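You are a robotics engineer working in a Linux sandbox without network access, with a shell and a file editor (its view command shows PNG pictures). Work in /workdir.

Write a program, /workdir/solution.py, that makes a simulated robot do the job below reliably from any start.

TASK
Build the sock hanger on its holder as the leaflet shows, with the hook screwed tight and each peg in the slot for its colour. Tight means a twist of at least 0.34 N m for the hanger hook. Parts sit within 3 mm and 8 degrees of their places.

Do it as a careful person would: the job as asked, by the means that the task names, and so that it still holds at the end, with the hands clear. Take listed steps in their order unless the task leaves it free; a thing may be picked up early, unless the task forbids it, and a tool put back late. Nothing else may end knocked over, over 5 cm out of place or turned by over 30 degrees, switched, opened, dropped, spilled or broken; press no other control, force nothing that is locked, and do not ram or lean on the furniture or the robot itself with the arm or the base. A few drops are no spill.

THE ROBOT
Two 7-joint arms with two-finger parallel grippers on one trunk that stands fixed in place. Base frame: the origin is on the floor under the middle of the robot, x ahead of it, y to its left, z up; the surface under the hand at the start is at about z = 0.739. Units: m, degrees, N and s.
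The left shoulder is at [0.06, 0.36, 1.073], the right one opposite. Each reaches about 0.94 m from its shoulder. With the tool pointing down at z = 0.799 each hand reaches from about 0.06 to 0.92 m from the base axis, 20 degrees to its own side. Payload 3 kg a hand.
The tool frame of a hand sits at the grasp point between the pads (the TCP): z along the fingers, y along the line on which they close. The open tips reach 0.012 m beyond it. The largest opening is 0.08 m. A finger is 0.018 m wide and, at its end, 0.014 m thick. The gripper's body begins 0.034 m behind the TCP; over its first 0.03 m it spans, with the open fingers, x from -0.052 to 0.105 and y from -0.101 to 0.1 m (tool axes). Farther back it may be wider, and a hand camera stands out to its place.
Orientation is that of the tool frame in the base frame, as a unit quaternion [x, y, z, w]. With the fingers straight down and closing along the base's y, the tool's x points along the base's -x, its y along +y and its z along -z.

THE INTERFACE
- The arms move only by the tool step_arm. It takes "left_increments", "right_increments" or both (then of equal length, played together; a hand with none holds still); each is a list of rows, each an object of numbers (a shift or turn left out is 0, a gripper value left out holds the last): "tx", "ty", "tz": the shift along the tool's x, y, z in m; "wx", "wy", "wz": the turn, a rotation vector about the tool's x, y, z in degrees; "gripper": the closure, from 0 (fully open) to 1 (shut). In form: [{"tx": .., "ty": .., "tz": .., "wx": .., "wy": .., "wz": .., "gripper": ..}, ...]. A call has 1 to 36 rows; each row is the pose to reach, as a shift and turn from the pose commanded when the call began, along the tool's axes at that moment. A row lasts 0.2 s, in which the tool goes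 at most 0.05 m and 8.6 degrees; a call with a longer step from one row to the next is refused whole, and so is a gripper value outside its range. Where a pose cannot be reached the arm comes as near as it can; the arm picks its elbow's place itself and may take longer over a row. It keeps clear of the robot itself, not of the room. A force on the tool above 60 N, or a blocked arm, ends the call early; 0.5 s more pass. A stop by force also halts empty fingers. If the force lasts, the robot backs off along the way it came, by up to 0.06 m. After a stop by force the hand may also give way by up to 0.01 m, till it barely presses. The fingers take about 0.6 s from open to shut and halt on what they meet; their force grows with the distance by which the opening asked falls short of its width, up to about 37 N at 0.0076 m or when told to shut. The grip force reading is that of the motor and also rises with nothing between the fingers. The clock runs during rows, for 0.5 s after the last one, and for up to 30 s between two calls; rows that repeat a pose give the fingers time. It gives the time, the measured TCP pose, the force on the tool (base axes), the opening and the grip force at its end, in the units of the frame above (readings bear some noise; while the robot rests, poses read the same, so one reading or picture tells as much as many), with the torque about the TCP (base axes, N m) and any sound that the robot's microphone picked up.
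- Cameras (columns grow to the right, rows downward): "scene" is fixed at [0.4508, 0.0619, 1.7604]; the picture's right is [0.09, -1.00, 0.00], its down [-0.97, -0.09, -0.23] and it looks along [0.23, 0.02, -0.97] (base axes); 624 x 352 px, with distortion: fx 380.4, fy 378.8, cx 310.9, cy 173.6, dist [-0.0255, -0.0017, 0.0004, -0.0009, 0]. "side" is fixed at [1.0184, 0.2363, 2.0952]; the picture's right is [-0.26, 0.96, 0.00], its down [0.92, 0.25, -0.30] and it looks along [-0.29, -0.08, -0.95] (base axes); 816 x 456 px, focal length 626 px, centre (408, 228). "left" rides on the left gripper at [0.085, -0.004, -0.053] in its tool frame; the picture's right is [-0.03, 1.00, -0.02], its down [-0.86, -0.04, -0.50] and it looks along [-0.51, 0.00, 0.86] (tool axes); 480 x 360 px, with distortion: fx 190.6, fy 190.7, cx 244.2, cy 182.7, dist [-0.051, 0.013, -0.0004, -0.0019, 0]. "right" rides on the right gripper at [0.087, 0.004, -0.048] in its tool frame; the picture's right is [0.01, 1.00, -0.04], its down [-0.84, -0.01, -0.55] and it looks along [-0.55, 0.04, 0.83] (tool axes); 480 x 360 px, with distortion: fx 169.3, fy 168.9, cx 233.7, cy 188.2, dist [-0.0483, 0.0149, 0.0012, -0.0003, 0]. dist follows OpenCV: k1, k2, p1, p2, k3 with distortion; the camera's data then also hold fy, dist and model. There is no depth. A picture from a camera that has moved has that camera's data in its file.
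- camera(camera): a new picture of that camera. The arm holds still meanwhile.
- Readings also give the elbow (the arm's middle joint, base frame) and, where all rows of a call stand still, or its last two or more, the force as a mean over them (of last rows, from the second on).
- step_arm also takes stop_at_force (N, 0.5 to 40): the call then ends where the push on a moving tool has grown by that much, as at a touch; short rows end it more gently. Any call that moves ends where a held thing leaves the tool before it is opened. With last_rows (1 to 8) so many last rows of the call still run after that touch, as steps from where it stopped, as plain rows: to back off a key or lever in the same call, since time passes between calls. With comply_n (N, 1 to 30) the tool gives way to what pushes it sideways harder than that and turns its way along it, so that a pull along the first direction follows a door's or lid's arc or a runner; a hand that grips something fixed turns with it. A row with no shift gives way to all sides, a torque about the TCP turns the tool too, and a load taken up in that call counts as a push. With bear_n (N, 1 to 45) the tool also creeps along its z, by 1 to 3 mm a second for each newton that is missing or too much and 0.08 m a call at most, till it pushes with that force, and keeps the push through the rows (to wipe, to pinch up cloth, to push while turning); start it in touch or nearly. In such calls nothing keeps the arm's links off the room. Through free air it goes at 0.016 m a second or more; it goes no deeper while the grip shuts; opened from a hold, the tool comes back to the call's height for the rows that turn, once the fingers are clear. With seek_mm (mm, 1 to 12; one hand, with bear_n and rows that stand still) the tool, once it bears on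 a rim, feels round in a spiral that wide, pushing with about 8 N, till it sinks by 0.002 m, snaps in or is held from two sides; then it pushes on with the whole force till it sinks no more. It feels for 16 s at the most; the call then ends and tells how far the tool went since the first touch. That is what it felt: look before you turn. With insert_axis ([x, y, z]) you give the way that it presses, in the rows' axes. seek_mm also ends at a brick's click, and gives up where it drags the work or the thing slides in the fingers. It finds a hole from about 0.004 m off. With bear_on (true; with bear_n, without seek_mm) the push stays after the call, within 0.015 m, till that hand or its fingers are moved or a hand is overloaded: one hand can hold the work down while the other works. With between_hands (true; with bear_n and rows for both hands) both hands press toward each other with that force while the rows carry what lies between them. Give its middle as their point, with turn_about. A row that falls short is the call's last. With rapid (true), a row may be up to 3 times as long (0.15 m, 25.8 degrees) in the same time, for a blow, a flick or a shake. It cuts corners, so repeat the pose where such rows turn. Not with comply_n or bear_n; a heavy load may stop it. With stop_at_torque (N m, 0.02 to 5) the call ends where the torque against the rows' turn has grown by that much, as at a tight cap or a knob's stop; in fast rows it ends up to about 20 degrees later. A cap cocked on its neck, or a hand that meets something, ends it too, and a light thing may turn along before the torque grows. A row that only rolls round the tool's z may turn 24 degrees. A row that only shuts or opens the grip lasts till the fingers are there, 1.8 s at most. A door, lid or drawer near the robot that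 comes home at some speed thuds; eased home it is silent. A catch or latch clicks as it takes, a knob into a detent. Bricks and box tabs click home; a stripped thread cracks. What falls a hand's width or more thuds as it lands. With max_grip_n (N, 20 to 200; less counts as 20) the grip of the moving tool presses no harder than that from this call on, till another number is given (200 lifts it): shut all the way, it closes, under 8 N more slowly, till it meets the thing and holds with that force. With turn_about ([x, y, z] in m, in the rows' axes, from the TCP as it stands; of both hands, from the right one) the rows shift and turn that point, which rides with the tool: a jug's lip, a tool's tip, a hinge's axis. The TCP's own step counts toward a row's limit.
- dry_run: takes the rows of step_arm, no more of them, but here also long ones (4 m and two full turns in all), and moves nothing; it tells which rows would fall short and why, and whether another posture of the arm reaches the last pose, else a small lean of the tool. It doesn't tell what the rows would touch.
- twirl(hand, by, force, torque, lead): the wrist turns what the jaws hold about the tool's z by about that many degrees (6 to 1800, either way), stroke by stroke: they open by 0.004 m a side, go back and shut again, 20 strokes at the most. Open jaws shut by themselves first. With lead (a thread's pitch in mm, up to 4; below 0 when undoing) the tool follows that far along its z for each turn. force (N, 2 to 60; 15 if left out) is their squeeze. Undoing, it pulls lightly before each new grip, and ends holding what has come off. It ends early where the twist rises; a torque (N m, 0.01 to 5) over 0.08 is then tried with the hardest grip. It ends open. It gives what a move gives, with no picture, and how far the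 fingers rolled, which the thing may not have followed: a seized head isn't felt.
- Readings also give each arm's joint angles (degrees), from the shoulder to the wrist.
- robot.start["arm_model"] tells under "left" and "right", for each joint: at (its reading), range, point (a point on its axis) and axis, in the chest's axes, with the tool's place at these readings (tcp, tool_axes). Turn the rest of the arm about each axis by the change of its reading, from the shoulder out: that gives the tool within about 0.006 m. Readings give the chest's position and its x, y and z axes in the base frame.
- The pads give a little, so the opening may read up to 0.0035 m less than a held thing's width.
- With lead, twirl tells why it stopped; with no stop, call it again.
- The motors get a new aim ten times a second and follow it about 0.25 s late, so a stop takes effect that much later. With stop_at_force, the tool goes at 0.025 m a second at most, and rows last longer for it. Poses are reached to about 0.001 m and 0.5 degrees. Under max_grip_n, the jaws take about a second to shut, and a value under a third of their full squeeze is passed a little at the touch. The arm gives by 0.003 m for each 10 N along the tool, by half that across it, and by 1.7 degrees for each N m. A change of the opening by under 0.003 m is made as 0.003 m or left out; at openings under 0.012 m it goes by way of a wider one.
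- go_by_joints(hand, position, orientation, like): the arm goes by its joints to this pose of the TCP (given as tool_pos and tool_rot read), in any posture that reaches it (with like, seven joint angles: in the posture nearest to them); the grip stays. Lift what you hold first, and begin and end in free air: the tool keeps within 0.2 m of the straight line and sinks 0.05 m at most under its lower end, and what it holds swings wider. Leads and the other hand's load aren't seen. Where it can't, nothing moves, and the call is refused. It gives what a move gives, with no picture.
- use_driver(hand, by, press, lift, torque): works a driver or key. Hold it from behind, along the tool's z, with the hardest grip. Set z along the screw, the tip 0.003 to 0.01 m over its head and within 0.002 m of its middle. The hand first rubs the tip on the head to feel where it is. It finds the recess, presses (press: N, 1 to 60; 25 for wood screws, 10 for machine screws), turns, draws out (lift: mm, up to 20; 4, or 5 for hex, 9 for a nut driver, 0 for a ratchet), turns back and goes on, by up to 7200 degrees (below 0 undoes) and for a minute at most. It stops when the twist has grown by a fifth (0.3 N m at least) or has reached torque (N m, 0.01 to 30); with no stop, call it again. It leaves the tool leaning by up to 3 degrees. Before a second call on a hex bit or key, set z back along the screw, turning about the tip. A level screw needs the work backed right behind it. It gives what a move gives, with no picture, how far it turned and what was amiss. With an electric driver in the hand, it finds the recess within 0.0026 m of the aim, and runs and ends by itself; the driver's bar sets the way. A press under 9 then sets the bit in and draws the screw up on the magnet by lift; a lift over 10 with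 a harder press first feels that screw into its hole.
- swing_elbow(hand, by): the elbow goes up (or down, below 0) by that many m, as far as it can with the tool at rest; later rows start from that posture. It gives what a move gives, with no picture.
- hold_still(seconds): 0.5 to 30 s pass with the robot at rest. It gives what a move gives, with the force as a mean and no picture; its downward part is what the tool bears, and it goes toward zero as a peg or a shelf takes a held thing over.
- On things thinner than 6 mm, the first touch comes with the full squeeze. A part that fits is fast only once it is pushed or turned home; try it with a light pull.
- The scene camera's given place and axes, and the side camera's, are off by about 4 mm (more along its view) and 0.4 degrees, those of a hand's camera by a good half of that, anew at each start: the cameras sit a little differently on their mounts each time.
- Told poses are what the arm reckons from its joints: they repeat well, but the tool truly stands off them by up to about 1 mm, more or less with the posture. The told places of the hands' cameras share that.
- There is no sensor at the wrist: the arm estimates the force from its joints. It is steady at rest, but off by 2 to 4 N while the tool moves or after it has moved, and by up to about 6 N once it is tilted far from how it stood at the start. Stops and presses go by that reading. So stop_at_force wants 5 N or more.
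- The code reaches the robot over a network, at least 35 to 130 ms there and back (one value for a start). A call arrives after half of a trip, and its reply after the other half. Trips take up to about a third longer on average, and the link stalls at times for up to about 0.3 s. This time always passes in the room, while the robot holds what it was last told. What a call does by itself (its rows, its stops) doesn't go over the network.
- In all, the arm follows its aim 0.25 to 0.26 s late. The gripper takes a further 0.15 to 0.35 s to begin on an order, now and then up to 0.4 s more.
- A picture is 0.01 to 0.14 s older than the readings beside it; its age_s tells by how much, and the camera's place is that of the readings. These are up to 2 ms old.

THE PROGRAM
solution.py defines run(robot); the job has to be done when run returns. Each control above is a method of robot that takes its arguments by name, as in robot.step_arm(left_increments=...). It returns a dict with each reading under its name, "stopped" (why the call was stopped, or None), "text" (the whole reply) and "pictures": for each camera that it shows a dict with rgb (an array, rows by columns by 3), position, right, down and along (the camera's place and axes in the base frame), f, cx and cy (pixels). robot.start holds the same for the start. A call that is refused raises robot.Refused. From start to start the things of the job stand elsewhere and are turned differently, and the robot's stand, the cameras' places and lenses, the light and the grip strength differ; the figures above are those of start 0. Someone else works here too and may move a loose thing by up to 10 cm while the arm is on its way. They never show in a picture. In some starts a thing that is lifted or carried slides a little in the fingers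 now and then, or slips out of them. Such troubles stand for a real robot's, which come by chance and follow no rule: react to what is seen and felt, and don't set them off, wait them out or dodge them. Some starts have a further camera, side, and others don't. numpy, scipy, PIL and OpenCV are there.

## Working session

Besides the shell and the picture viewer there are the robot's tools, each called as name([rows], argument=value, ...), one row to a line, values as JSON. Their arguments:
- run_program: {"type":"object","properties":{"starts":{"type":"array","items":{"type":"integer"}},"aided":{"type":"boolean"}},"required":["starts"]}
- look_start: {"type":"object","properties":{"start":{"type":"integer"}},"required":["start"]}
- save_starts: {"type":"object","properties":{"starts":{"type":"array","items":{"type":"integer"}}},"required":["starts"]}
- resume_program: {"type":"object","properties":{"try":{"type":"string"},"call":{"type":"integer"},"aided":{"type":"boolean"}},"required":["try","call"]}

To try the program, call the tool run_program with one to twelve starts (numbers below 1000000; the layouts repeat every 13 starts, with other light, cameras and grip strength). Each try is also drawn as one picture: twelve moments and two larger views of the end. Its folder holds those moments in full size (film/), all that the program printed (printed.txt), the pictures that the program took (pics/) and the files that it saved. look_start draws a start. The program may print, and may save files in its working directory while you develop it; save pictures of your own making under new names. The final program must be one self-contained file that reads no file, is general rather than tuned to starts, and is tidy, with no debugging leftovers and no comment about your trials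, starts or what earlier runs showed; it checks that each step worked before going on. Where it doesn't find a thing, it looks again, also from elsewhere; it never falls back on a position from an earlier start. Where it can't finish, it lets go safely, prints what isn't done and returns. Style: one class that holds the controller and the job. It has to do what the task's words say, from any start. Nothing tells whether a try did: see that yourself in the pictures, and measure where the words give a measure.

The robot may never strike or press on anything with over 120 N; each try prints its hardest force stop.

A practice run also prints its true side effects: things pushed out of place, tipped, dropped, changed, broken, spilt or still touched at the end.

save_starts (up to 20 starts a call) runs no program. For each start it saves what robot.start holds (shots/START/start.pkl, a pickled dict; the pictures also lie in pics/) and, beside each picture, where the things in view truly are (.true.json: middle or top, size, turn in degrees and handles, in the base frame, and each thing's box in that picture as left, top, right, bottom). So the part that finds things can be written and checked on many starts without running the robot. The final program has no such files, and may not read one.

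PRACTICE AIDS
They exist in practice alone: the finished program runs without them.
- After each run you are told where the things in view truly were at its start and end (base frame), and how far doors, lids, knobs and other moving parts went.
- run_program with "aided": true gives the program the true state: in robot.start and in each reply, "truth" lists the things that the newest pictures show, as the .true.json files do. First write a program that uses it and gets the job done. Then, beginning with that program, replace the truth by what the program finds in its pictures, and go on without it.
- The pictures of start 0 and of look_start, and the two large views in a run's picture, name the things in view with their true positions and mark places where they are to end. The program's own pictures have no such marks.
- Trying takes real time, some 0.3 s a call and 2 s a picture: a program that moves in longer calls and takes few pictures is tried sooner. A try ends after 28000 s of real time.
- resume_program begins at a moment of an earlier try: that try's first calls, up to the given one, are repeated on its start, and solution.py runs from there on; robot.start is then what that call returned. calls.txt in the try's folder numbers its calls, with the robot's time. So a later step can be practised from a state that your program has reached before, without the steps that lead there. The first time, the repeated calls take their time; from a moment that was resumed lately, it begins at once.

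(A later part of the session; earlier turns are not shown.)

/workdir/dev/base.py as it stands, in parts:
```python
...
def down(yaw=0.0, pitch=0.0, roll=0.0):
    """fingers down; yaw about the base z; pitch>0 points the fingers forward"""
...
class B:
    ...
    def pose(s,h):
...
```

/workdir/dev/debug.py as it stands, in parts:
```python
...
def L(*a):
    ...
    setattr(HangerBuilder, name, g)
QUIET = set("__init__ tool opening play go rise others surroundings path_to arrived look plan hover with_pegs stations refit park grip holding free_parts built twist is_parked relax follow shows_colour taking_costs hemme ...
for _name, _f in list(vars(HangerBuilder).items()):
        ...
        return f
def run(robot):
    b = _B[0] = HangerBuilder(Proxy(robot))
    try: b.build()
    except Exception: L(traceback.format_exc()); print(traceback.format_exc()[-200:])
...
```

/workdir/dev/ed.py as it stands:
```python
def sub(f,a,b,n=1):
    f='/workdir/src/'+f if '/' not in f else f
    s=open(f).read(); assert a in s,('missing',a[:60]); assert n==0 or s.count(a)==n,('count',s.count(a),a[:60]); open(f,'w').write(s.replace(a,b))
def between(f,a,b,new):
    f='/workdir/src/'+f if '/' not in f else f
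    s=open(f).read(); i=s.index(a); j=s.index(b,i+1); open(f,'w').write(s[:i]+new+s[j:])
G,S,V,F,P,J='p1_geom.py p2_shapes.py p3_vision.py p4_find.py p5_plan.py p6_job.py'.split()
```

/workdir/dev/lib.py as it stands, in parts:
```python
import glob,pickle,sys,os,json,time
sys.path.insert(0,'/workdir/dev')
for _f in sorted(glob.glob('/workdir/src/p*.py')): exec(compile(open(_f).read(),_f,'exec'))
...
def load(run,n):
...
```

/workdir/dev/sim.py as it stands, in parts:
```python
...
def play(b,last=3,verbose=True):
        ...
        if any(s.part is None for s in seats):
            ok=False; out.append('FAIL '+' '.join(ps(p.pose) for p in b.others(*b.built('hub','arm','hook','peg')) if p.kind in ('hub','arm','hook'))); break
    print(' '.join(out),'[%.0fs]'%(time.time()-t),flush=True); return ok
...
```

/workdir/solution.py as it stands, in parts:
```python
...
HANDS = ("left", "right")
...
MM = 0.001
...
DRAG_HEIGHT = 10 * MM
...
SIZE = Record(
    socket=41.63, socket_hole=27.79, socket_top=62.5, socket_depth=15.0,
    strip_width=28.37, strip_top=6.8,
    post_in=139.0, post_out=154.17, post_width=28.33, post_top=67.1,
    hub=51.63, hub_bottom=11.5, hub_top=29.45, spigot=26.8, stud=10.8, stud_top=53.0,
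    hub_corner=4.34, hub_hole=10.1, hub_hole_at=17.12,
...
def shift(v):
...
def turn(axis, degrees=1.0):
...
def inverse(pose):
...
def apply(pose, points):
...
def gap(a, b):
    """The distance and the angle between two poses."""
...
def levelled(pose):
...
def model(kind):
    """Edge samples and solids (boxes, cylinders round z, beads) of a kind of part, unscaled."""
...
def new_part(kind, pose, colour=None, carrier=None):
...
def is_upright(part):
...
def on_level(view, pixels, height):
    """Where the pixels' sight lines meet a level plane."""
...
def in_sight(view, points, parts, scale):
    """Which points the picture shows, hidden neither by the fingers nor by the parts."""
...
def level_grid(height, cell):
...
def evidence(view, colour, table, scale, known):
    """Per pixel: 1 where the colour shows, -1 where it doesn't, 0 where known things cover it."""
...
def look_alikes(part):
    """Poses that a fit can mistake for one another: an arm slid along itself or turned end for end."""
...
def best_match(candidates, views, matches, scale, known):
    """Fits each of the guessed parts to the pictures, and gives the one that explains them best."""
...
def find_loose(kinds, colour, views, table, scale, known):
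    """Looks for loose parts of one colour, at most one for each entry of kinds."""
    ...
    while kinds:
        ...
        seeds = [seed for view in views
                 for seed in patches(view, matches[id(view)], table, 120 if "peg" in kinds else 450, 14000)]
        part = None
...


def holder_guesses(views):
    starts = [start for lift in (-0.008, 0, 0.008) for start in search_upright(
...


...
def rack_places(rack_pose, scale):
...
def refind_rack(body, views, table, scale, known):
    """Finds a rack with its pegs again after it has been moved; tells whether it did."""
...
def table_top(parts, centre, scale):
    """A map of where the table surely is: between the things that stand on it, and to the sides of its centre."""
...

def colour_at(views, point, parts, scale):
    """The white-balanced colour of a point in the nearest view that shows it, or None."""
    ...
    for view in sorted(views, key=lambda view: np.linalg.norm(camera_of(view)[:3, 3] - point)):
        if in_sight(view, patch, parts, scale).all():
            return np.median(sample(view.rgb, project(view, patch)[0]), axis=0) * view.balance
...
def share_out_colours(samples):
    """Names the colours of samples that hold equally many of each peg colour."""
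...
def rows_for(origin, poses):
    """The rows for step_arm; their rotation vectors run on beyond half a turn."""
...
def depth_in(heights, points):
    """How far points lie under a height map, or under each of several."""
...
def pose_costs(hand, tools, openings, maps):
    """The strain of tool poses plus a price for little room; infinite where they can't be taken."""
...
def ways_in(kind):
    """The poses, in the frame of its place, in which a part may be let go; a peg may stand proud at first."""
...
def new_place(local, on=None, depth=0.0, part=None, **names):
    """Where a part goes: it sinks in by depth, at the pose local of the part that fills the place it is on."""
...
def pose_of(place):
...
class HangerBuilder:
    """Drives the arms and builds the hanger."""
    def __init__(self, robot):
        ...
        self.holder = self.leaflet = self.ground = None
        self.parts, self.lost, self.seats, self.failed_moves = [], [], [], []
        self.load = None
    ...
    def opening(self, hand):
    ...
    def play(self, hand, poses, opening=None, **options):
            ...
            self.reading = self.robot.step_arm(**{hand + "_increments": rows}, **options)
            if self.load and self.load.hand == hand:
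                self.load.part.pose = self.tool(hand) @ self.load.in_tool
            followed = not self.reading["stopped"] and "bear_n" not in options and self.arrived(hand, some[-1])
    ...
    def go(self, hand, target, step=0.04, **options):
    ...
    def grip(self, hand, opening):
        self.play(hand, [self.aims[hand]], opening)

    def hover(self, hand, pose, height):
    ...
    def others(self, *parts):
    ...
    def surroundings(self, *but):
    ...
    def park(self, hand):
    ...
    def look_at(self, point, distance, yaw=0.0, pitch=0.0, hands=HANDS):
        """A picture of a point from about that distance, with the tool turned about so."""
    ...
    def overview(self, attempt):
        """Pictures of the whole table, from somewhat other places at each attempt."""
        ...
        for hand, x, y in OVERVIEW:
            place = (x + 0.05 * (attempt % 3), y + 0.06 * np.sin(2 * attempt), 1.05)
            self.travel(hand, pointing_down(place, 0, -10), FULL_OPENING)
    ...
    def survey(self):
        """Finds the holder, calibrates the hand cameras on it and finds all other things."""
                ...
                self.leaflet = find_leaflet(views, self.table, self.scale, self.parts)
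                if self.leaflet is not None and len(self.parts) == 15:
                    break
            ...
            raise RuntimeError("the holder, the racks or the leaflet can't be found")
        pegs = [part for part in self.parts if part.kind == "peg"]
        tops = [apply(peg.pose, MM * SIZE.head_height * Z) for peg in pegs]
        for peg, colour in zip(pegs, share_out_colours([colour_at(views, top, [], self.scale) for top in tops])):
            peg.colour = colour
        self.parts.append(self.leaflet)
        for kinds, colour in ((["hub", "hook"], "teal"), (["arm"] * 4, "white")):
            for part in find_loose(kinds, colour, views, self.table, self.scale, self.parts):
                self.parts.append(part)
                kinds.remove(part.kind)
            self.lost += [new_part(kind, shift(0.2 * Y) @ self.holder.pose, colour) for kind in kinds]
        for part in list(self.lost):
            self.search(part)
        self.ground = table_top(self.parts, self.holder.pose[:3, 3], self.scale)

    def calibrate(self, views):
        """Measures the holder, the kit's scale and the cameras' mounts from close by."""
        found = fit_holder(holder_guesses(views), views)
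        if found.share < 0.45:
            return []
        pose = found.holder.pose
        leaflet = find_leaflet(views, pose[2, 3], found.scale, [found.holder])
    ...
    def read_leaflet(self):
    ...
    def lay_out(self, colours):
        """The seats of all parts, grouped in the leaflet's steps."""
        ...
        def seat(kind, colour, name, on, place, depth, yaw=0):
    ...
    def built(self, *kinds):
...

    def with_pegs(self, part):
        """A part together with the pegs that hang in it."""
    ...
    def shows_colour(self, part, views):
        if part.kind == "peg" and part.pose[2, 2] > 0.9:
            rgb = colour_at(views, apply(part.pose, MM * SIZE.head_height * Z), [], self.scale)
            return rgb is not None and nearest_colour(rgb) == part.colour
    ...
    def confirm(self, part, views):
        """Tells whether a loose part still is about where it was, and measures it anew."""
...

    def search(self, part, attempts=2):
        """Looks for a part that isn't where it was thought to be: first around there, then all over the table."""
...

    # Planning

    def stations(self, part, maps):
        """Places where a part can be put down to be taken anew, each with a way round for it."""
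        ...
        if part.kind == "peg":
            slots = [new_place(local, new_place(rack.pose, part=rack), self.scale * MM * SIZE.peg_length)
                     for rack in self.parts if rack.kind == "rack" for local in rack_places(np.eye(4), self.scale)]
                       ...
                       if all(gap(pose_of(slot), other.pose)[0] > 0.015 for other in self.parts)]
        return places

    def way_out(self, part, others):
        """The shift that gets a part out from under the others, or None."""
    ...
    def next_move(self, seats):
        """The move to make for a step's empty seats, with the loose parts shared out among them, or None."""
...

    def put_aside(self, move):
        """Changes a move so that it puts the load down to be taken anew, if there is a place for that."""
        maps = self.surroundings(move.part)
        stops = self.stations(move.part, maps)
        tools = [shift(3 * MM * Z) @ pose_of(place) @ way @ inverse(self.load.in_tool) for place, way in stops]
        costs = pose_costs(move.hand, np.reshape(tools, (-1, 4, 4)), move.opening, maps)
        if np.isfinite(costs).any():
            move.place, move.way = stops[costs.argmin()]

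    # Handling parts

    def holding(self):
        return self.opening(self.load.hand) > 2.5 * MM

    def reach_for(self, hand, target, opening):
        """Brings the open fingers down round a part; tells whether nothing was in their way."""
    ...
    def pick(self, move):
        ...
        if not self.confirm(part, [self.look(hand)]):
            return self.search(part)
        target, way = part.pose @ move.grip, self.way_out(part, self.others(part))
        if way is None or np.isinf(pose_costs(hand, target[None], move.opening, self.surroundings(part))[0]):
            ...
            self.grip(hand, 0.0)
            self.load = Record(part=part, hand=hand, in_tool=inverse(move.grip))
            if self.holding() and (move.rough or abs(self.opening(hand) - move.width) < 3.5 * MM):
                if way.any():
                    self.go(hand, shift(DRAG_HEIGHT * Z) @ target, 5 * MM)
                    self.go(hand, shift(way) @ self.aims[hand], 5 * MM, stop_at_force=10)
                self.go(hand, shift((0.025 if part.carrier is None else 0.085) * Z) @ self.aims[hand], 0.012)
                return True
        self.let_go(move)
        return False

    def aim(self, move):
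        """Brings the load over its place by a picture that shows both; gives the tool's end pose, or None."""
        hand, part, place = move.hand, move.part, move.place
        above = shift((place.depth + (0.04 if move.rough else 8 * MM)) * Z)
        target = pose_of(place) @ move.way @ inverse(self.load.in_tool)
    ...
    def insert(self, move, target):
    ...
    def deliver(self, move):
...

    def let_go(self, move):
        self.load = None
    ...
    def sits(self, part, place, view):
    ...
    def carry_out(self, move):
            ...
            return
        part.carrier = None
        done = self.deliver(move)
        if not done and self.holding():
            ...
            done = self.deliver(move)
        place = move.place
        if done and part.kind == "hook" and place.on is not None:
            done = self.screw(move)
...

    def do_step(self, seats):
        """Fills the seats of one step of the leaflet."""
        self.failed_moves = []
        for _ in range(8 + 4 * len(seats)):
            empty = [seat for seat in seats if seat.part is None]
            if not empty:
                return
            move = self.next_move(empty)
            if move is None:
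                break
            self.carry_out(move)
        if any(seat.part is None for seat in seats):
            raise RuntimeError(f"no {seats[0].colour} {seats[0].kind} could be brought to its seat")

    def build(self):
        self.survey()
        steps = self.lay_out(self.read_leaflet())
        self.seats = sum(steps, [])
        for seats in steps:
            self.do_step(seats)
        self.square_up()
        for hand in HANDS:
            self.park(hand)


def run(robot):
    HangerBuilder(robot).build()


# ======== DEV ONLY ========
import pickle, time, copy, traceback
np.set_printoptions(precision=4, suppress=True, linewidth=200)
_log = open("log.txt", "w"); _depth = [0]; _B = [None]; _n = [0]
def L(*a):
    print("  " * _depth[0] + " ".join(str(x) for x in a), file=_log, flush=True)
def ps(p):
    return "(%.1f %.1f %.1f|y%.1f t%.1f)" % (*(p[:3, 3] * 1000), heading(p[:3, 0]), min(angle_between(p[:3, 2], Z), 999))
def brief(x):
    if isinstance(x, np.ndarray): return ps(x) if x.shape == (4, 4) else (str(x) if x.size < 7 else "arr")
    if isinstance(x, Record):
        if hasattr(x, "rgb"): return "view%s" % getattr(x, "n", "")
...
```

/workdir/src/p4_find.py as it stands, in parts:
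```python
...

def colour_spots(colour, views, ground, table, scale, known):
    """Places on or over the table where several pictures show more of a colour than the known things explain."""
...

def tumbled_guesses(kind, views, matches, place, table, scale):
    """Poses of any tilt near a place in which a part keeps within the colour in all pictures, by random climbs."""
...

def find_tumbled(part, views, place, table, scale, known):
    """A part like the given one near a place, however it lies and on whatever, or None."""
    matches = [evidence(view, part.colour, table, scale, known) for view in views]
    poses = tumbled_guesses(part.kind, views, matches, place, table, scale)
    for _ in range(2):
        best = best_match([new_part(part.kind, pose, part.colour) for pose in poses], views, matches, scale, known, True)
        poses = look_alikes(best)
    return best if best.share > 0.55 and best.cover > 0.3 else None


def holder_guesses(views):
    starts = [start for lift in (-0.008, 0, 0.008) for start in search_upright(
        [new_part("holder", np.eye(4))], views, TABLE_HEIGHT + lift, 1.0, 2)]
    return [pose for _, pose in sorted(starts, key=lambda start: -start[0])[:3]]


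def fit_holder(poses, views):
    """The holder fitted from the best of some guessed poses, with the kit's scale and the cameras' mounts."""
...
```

View /workdir/tmp/a.png

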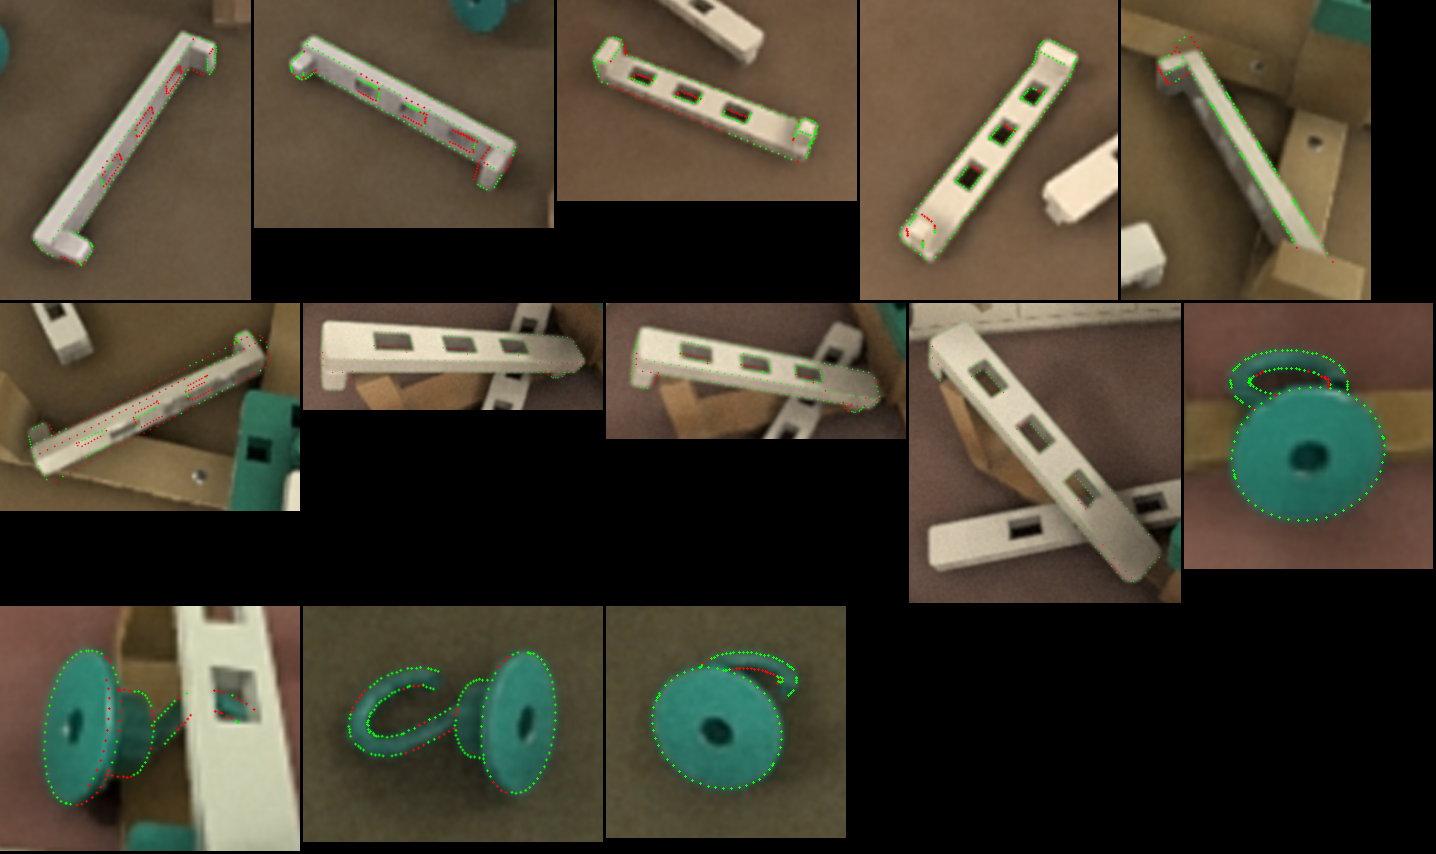

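```bash
cd /workdir; cat > tmp/e.py <<'EOF'
import sys; sys.path.insert(0,'/workdir/dev')
from ed import *
between(F,'def colour_spots(','def tumbled_guesses(','''def colour_spots(colour, views, near, ground, scale, known):
    """Places on or over the ground where several pictures show a colour that known things don't explain."""
    matches = [evidence(view, colour, near[2], scale, known) for view in views]
    for view, match in zip(views, matches):
        if colour == "white" and match.max() > 0:
            match[match > 0] *= depth_in(ground, on_level(view, np.argwhere(match > 0)[:, ::-1], near[2]) * (1, 1, 0))
    grid = np.array([level_grid(near[2] + z * MM, 6 * MM) for z in range(6, 125, 7)])
    mass = ndimage.gaussian_filter((votes_for(grid, views, matches) - 1).clip(0, 2), 2)
    promises, places = mass * (mass > 0.005) / (0.15 + np.linalg.norm(grid - near, axis=-1)), []
    while promises.any() and len(places) < 12:
        places.append(grid[np.unravel_index(promises.argmax(), promises.shape)])
        promises[np.linalg.norm((grid - places[-1]) * (1, 1, 0.5), axis=-1) < 0.07] = 0
    return places


''')
between(F,'def find_tumbled(','def holder_guesses(','''def find_tumbled(part, views, place, table, scale, known):
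    """The pose of a part that lies near a place in whatever way and on whatever thing, or None."""
    def best_of(poses):
        return best_match([new_part(part.kind, pose) for pose in poses], views, matches, scale, known, tumbled=True)

    matches = [evidence(view, part.colour, table, scale, known) for view in views]
    middle, (axis, yaws) = scale * model(part.kind).middle, (X, (0, 180)) if part.kind == "arm" else (Z, (0,))
    best = best_of(tumbled_guesses(part.kind, views, matches, place, table, scale))
    best = best_of(best.pose @ shift(middle) @ turn(axis, roll) @ turn(Z, yaw) @ shift(-middle)
                   for roll, yaw in product(range(0, 360, 30), yaws))
    best = best_of(look_alikes(best))
    if best.share < 0.6 or best.cover < 0.35:
        return None
    return levelled(best.pose) if is_upright(best) else best.pose


''')
between(J,'    def search(self, part','    # Planning','''    def search(self, part):
        """Looks for a part that isn't where it was thought to be: first around there, then all over the table."""
        rack, near, tried = part.carrier, np.r_[part.pose[:2, 3], self.table], []
        self.parts = self.others(part) if rack is None else self.parts
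        views = [self.look_at(near, 0.3, yaw) for yaw in (-70, 70)]
        if rack is not None and rack.kind == "rack":
            if refind_rack(self.with_pegs(rack), views, self.table, self.scale, self.parts) and self.confirm(part, views):
                return True
        self.parts, part.carrier = self.others(part), None
        for attempt in range(3):
            views += self.overview(attempt - 1) if attempt else []
            ground = cv2.dilate(self.ground, np.ones((61 + 70 * attempt,) * 2))
            places = colour_spots(part.colour, views, near, ground, self.scale, self.parts)
            for place in [place for place in places if all(np.linalg.norm(place - other) > 0.04 for other in tried)][:3]:
                close = [self.look_at(place, 0.16, yaw) for yaw in (-110, 0, 110)]
                part.pose = find_tumbled(part, close, place, self.table, self.scale, self.parts)
                if part.pose is not None:
                    self.take_note(part, close[-1])
                    return True
                views += close
                tried += [place] if attempt else []
        return False

    def take_note(self, part, view):
        """Adds a part that was found again; a peg may have dropped into a slot, and its own slot is as good as any."""
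        empty = [seat for seat in self.seats if seat.kind == "peg" and seat.part is None]
        for slot in self.rack_slots() + empty if part.kind == "peg" and part.pose[2, 2] > 0.95 else ():
            *aside, height = (inverse(pose_of(slot)) @ part.pose)[:3, 3]
            if np.linalg.norm(aside) < 8 * MM and -5 * MM < height < 50 * MM:
                part.pose, part.carrier = shift(max(height, 0) * Z) @ pose_of(slot), slot.on.part
                self.parts.append(part)
                if slot.colour == part.colour and (self.sits(part, slot, view) or height < 15 * MM):
                    slot.part = part
                return
        self.parts.append(part)

''')
between(J,'            slots = [new_place(local','        return places\n\n    def way_out','''            places += product(self.rack_slots(), ways_in("peg"))
''')
sub(J,'    def stations(self','''    def rack_slots(self):
        """The empty slots of the racks."""
        slots = [new_place(local, new_place(rack.pose, part=rack), self.scale * MM * SIZE.peg_length, colour=None)
                 for rack in self.parts if rack.kind == "rack" for local in rack_places(np.eye(4), self.scale)]
        return [slot for slot in slots if all(gap(pose_of(slot), other.pose)[0] > 0.015 for other in self.parts)]

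    def stations(self''')
between(J,'''                if self.leaflet is not None and len(self.parts) == 15:''','    def calibrate(','''                pegs = [part for part in self.parts if part.kind == "peg"]
                tops = [colour_at(views, apply(peg.pose, MM * SIZE.head_height * Z)) for peg in pegs]
                if self.leaflet is not None and sum(top is not None for top in tops) == 12:
                    break
        else:
            raise RuntimeError("the holder, the racks or the leaflet can't be found")
        for peg, colour in zip(pegs, share_out_colours(tops)):
            peg.colour = colour
        self.parts.append(self.leaflet)
        missing = []
        for kinds, colour in ((["hub", "hook"], "teal"), (["arm"] * 4, "white")):
            for part in find_loose(kinds, colour, views, self.table, self.scale, self.parts):
                self.parts.append(part)
                kinds.remove(part.kind)
            missing += [new_part(kind, self.holder.pose, colour) for kind in kinds]
        self.ground = table_top(self.parts, self.holder.pose[:3, 3], self.scale)
        for part in missing:
            self.search(part)

''')
sub(J,'colour_at(views, apply(part.pose, MM * SIZE.head_height * Z), [], self.scale)','colour_at(views, apply(part.pose, MM * SIZE.head_height * Z))')
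sub(F,'def colour_at(views, point, parts, scale):','def colour_at(views, point):')
sub(F,'if in_sight(view, patch, parts, scale).all():','if in_sight(view, patch, [], 1.0).all():')
sub(J,'self.parts, self.lost, self.seats, self.failed_moves = [], [], [], []','self.parts, self.seats, self.failed_moves = [], [], []')
sub(J,'place = (x + 0.05 * (attempt % 3), y + 0.06 * np.sin(2 * attempt), 1.05)','place = (x, y, 1.05) + 0.05 * np.sin(2 * attempt) * (X + Y)')
sub(J,'''            if self.holding() and (move.rough or abs(self.opening(hand) - move.width) < 3.5 * MM):
                if way.any():
                    self.go(hand, shift(DRAG_HEIGHT * Z) @ target, 5 * MM)
                    self.go(hand, shift(way) @ self.aims[hand], 5 * MM, stop_at_force=10)
                self.go(hand, shift((0.025 if part.carrier is None else 0.085) * Z) @ self.aims[hand], 0.012)
                return True
        self.let_go(move)
        return False
''','''            if self.holding() and (move.rough or abs(self.opening(hand) - move.width) < 3.5 * MM):
                return True
        self.let_go(move)
        return False

    def lift_out(self, move):
        hand, part = move.hand, move.part
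        if self.load.way_out.any():
            self.go(hand, shift(DRAG_HEIGHT * Z) @ self.aims[hand], 5 * MM, stop_at_force=6)
            self.go(hand, shift(self.load.way_out) @ self.aims[hand], 5 * MM, stop_at_force=10)
        self.go(hand, shift((0.025 if part.carrier is None else 0.085) * Z) @ self.aims[hand], 0.012)
        part.carrier = None
''')
sub(J,'self.load = Record(part=part, hand=hand, in_tool=inverse(move.grip))','self.load = Record(move=move, part=part, hand=hand, in_tool=inverse(move.grip), way_out=way)')
sub(J,'''            return self.search(part)
        target, way''','''            self.search(part)
            return None
        target, way''')
between(J,'    def put_aside(self','    # Handling parts','')
sub(J,'    def let_go(self, move):','''    def put_aside(self, move):
        """Changes a move so that it puts the load down to be taken anew, and does so; tells whether it is down."""
        maps = self.surroundings(move.part)
        stops = self.stations(move.part, maps)
        tools = np.reshape([pose_of(place) @ way @ inverse(self.load.in_tool) for place, way in stops], (-1, 4, 4))
        costs = pose_costs(move.hand, shift(3 * MM * Z) @ tools, move.opening, maps)
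        while self.holding() and np.isfinite(costs).any():
            best = costs.argmin()
            move.place, move.way = stops[best]
            if self.deliver(move):
                return True
            costs[np.linalg.norm((tools - tools[best])[:, :3, 3], axis=1) < 0.04] = np.inf
        return False

    def let_go(self, move):''')
between(J,'        part.carrier = None\n        done = self.deliver(move)','        place = move.place\n        if done and part.kind == "hook"','''        done = part.kind == "hook" and move.place.on is not None and gap(part.pose, pose_of(move.place))[0] < 0.016
        if not done:
            self.lift_out(move)
            done = self.deliver(move)
        if not done and self.holding():
            self.failed_moves.append(move)
            done = self.put_aside(move)
''')
between(J,'    def do_step(self','def run(robot):','''    def do_step(self, seats):
        """Fills the seats of one step of the leaflet."""
        kind, colour, self.failed_moves = seats[0].kind, seats[0].colour, []
        for _ in range(12 + 4 * len(seats)):
            empty = [seat for seat in seats if seat.part is None]
            if not empty:
                return
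            move = self.next_move(empty)
            known = sum((part.kind, part.colour) == (kind, colour) for part in self.parts)
            if move is not None:
                self.carry_out(move)
            elif known == len(seats) or not self.search(new_part(kind, self.holder.pose, colour)):
                break
        if any(seat.part is None for seat in seats):
            raise RuntimeError(f"no {colour} {kind} could be brought to its seat")

    def build(self):
        self.survey()
        steps = self.lay_out(self.read_leaflet())
        self.seats = sum(steps, [])
        for seats in steps:
            self.do_step(seats)
        if not self.square_up():
            raise RuntimeError("the arms don't line up with the holder")

    def work(self):
        """Builds the hanger as far as that can be done, and ends with the hands empty and clear."""
        try:
            self.build()
        except (RuntimeError, self.robot.Refused) as trouble:
            empty = ", ".join(seat.name for seat in self.seats if seat.part is None) if self.seats else "all"
            print(f"The hanger isn't finished: {trouble}. Parts not in place: {empty or 'none'}.")
            if self.load is not None:
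                self.put_aside(self.load.move)
                self.let_go(self.load.move)
        for hand in HANDS:
            self.park(hand)


''')
sub(J,'HangerBuilder(robot).build()','HangerBuilder(robot).work()')
sub('/workdir/dev/debug.py','try: b.build()','try: b.work()')
sub('/workdir/dev/debug.py','hemmed_in_by way_out"','hemmed_in_by way_out rack_slots work build"')
sub(F,'120 if "peg" in kinds else 450','450')
EOF
python tmp/e.py; grep -n "self.lost\|def built\|self.built" src/*.py; grep -h "STOP" runs/015_*/log.txt | grep -v "force on the tool\|torque" | sed 's/.*STOP//' | sort | uniq -c | cut -c1-200
cat > dev/drop.py <<'EOF'

# forced drops
_play = HangerBuilder.play; _pick = HangerBuilder.lift_out
_D = Record(rng=None, left=None, done=set())
def lift_out(self, move):
    if _D.rng is None: _D.rng = np.random.default_rng(int(1e6 * self.table) + SEED)
    _D.left = None
    if id(move.part) not in _D.done and _D.rng.random() < DROP.get(move.part.kind, 0):
        _D.left = int(_D.rng.integers(2, 16))
    _D.done.add(id(move.part))
    _pick(self, move)
def play(self, hand, poses, opening=None, **options):
    if self.load and _D.left is not None and not options:
        if len(poses) < _D.left:
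            _D.left = max(1, _D.left - len(poses) - 2)
        else:
            k = _D.left; _D.left = None; some = poses[:k + 3]; rows = rows_for(self.aims[hand], some)
            g = float(np.clip(1 - (self.opening(hand) + 0.014) / 0.08, 0, 1))
            for r in rows[max(k - 2, 0):]: r["gripper"] = g
            self.reading = self.robot.step_arm(**{hand + "_increments": rows}); self.aims[hand] = some[-1]
            L("DROP", self.load.part.kind, self.load.part.colour)
            _play(self, hand, [self.aims[hand]], 0.0)
            return False
    return _play(self, hand, poses, opening, **options)
HangerBuilder.play = play; HangerBuilder.lift_out = lift_out
EOF
(cat src/p*.py dev/debug.py dev/drop.py; echo 'SEED=0; DROP={"hub":0.7,"arm":0.3,"hook":0.7,"peg":0.25}') > solution.py;  python -c "import ast;ast.parse(open('solution.py').read())"
```

```text
src/p6_job.py:213:    def built(self, *kinds):
      1  stopped in row 15 (left hand): the held thing left the tool; the commanded pose is now the measured one {'stopped in row 15 (left hand)': 'the held thing left the tool; the commanded pose is 
      1  stopped in row 3 (left hand): it sank and bears again, or is held from two sides; the commanded pose is now the measured one {'the left tool went since the first touch': [-0.0005, 0.0004, -0.
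      1  stopped in row 3 (left hand): it sank and bears again, or is held from two sides; the commanded pose is now the measured one {'the left tool went since the first touch': [-0.0005, 0.0006, -0.
      1  stopped in row 3 (left hand): it sank and bears again, or is held from two sides; the commanded pose is now the measured one {'the left tool went since the first touch': [-0.0019, 0.0023, -0.
      1  stopped in row 3 (left hand): it sank and bears again, or is held from two sides; the commanded pose is now the measured one {'the left tool went since the first touch': [-0.0031, -0.0025, -0
      1  stopped in row 3 (left hand): it sank and bears again, or is held from two sides; the commanded pose is now the measured one {'the left tool went since the first touch': [0.0018, -0.0018, -0.
      1  stopped in row 3 (left hand): it sank and bears again, or is held from two sides; the commanded pose is now the measured one {'the left tool went since the first touch': [0.0026, -0.001, -0.0
      1  stopped in row 3 (right hand): the held thing left the tool; the commanded pose is now the measured one {'stopped in row 3 (right hand)': 'the held thing left the tool; the commanded pose is 
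      1  stopped in row 4 (left hand): the held thing left the tool; the commanded pose is now the measured one {'stopped in row 4 (left hand)': 'the held thing left the tool; the commanded pose is no
      1  stopped in row 6 (right hand): the held thing left the tool; the commanded pose is now the measured one {'stopped in row 6 (right hand)': 'the held thing left the tool; the commanded pose is 
      1  stopped in row 7 (left hand): the held thing left the tool; the commanded pose is now the measured one {'stopped in row 7 (left hand)': 'the held thing left the tool; the commanded pose is no
```

```bash
cd /workdir; grep -h "left the tool" runs/015_*/log.txt | sed 's/q \[.*//; s/  */ /g'; cat > tmp/e.py <<'EOF'
import sys; sys.path.insert(0,'/workdir/dev')
from ed import *
between(J,'    def built(','    def with_pegs(','')
sub(J,'''            if self.load and self.load.hand == hand:
                self.load.part.pose''','''            if self.load and self.load.hand == hand:
                self.load.part.pose''')
sub(J,'''        if not done and self.holding():
            self.failed_moves.append(move)
''','''        if not done and self.grip(hand, 0.0) and self.holding():
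            self.failed_moves.append(move)
''')
sub(J,'''        self.play(hand, [self.aims[hand]], opening)
''','''        return self.play(hand, [self.aims[hand]], opening)
''')
sub('/workdir/dev/sim.py',"*b.built('hub','arm','hook','peg')","*[s.part for s in b.seats]")
EOF
python tmp/e.py; (cat src/p*.py dev/debug.py dev/drop.py; echo 'SEED=0; DROP={"hub":0.7,"arm":0.3,"hook":0.7,"peg":0.25}') > solution.py;  python -c "import ast;ast.parse(open('solution.py').read())"
cat > dev/st <<'EOF'
#!/usr/bin/env python
"""st RUN... : one line story per run"""
import sys,re
for run in sys.argv[1:]:
    out=[]; pic=0
    for n,l in enumerate(open('/workdir/runs/%s/log.txt'%run.split('/')[-1])):
        l=l.strip()
        if l.startswith('PIC'): pic=l.split()[1]
        m=re.match(r'=next_move move\[([\d.]+) (\w)\w+ (\w+)/(\w+)\(.*?t([\d.]+)\).*final=(.*?)\]',l)
        if m: out.append('%s%s%.0f%s%s'%(m[3][:2],m[2].upper(),float(m[1]),'t%.0f'%float(m[5]) if float(m[5])>3 else '','>' if m[6]=='station' else ''))
        elif l.startswith('DROP'): out.append('DROP')
        elif 'left the tool' in l: out.append('SLIP')
        elif l.startswith('search'): out.append('S@%s'%pic)
        elif l.startswith('=search False'): out.append('LOST')
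        elif re.match(r'=(pick|deliver|insert|sits|confirm|screw|square_up|travel) False',l): out.append('!%s:%d'%(l[1:4],n+1))
        elif re.match(r'(swing|push_home|feel_in|put_aside)',l): out.append(l[:4])
        elif 'Error' in l: out.append(l[:100])
    print(run[-8:],' '.join(out))
EOF
chmod +x dev/st
```

```text
 #88 l 15r [745.6 258.9 871.9] F [-0.8, -0.4, 1.9] Tz 0.0 w0.0/49 
 #148 l 16r [740.1 113.4 833.4] F [-1.0, -1.8, 0.1] Tz 0.1 w0.0/33 
 #71 l 13r [696.5 418.9 867.3] F [-1.3, 1.3, -1.0] Tz 0.0 w0.0/37 
 #304 r 3r [741.7 59.9 785.8] F [1.3, 0.9, -0.2] Tz 0.0 w0.0/36 
 #341 r 16r [748.3 28.8 875.9] F [1.5, 1.7, 1.4] Tz 0.1 w0.0/37 
```

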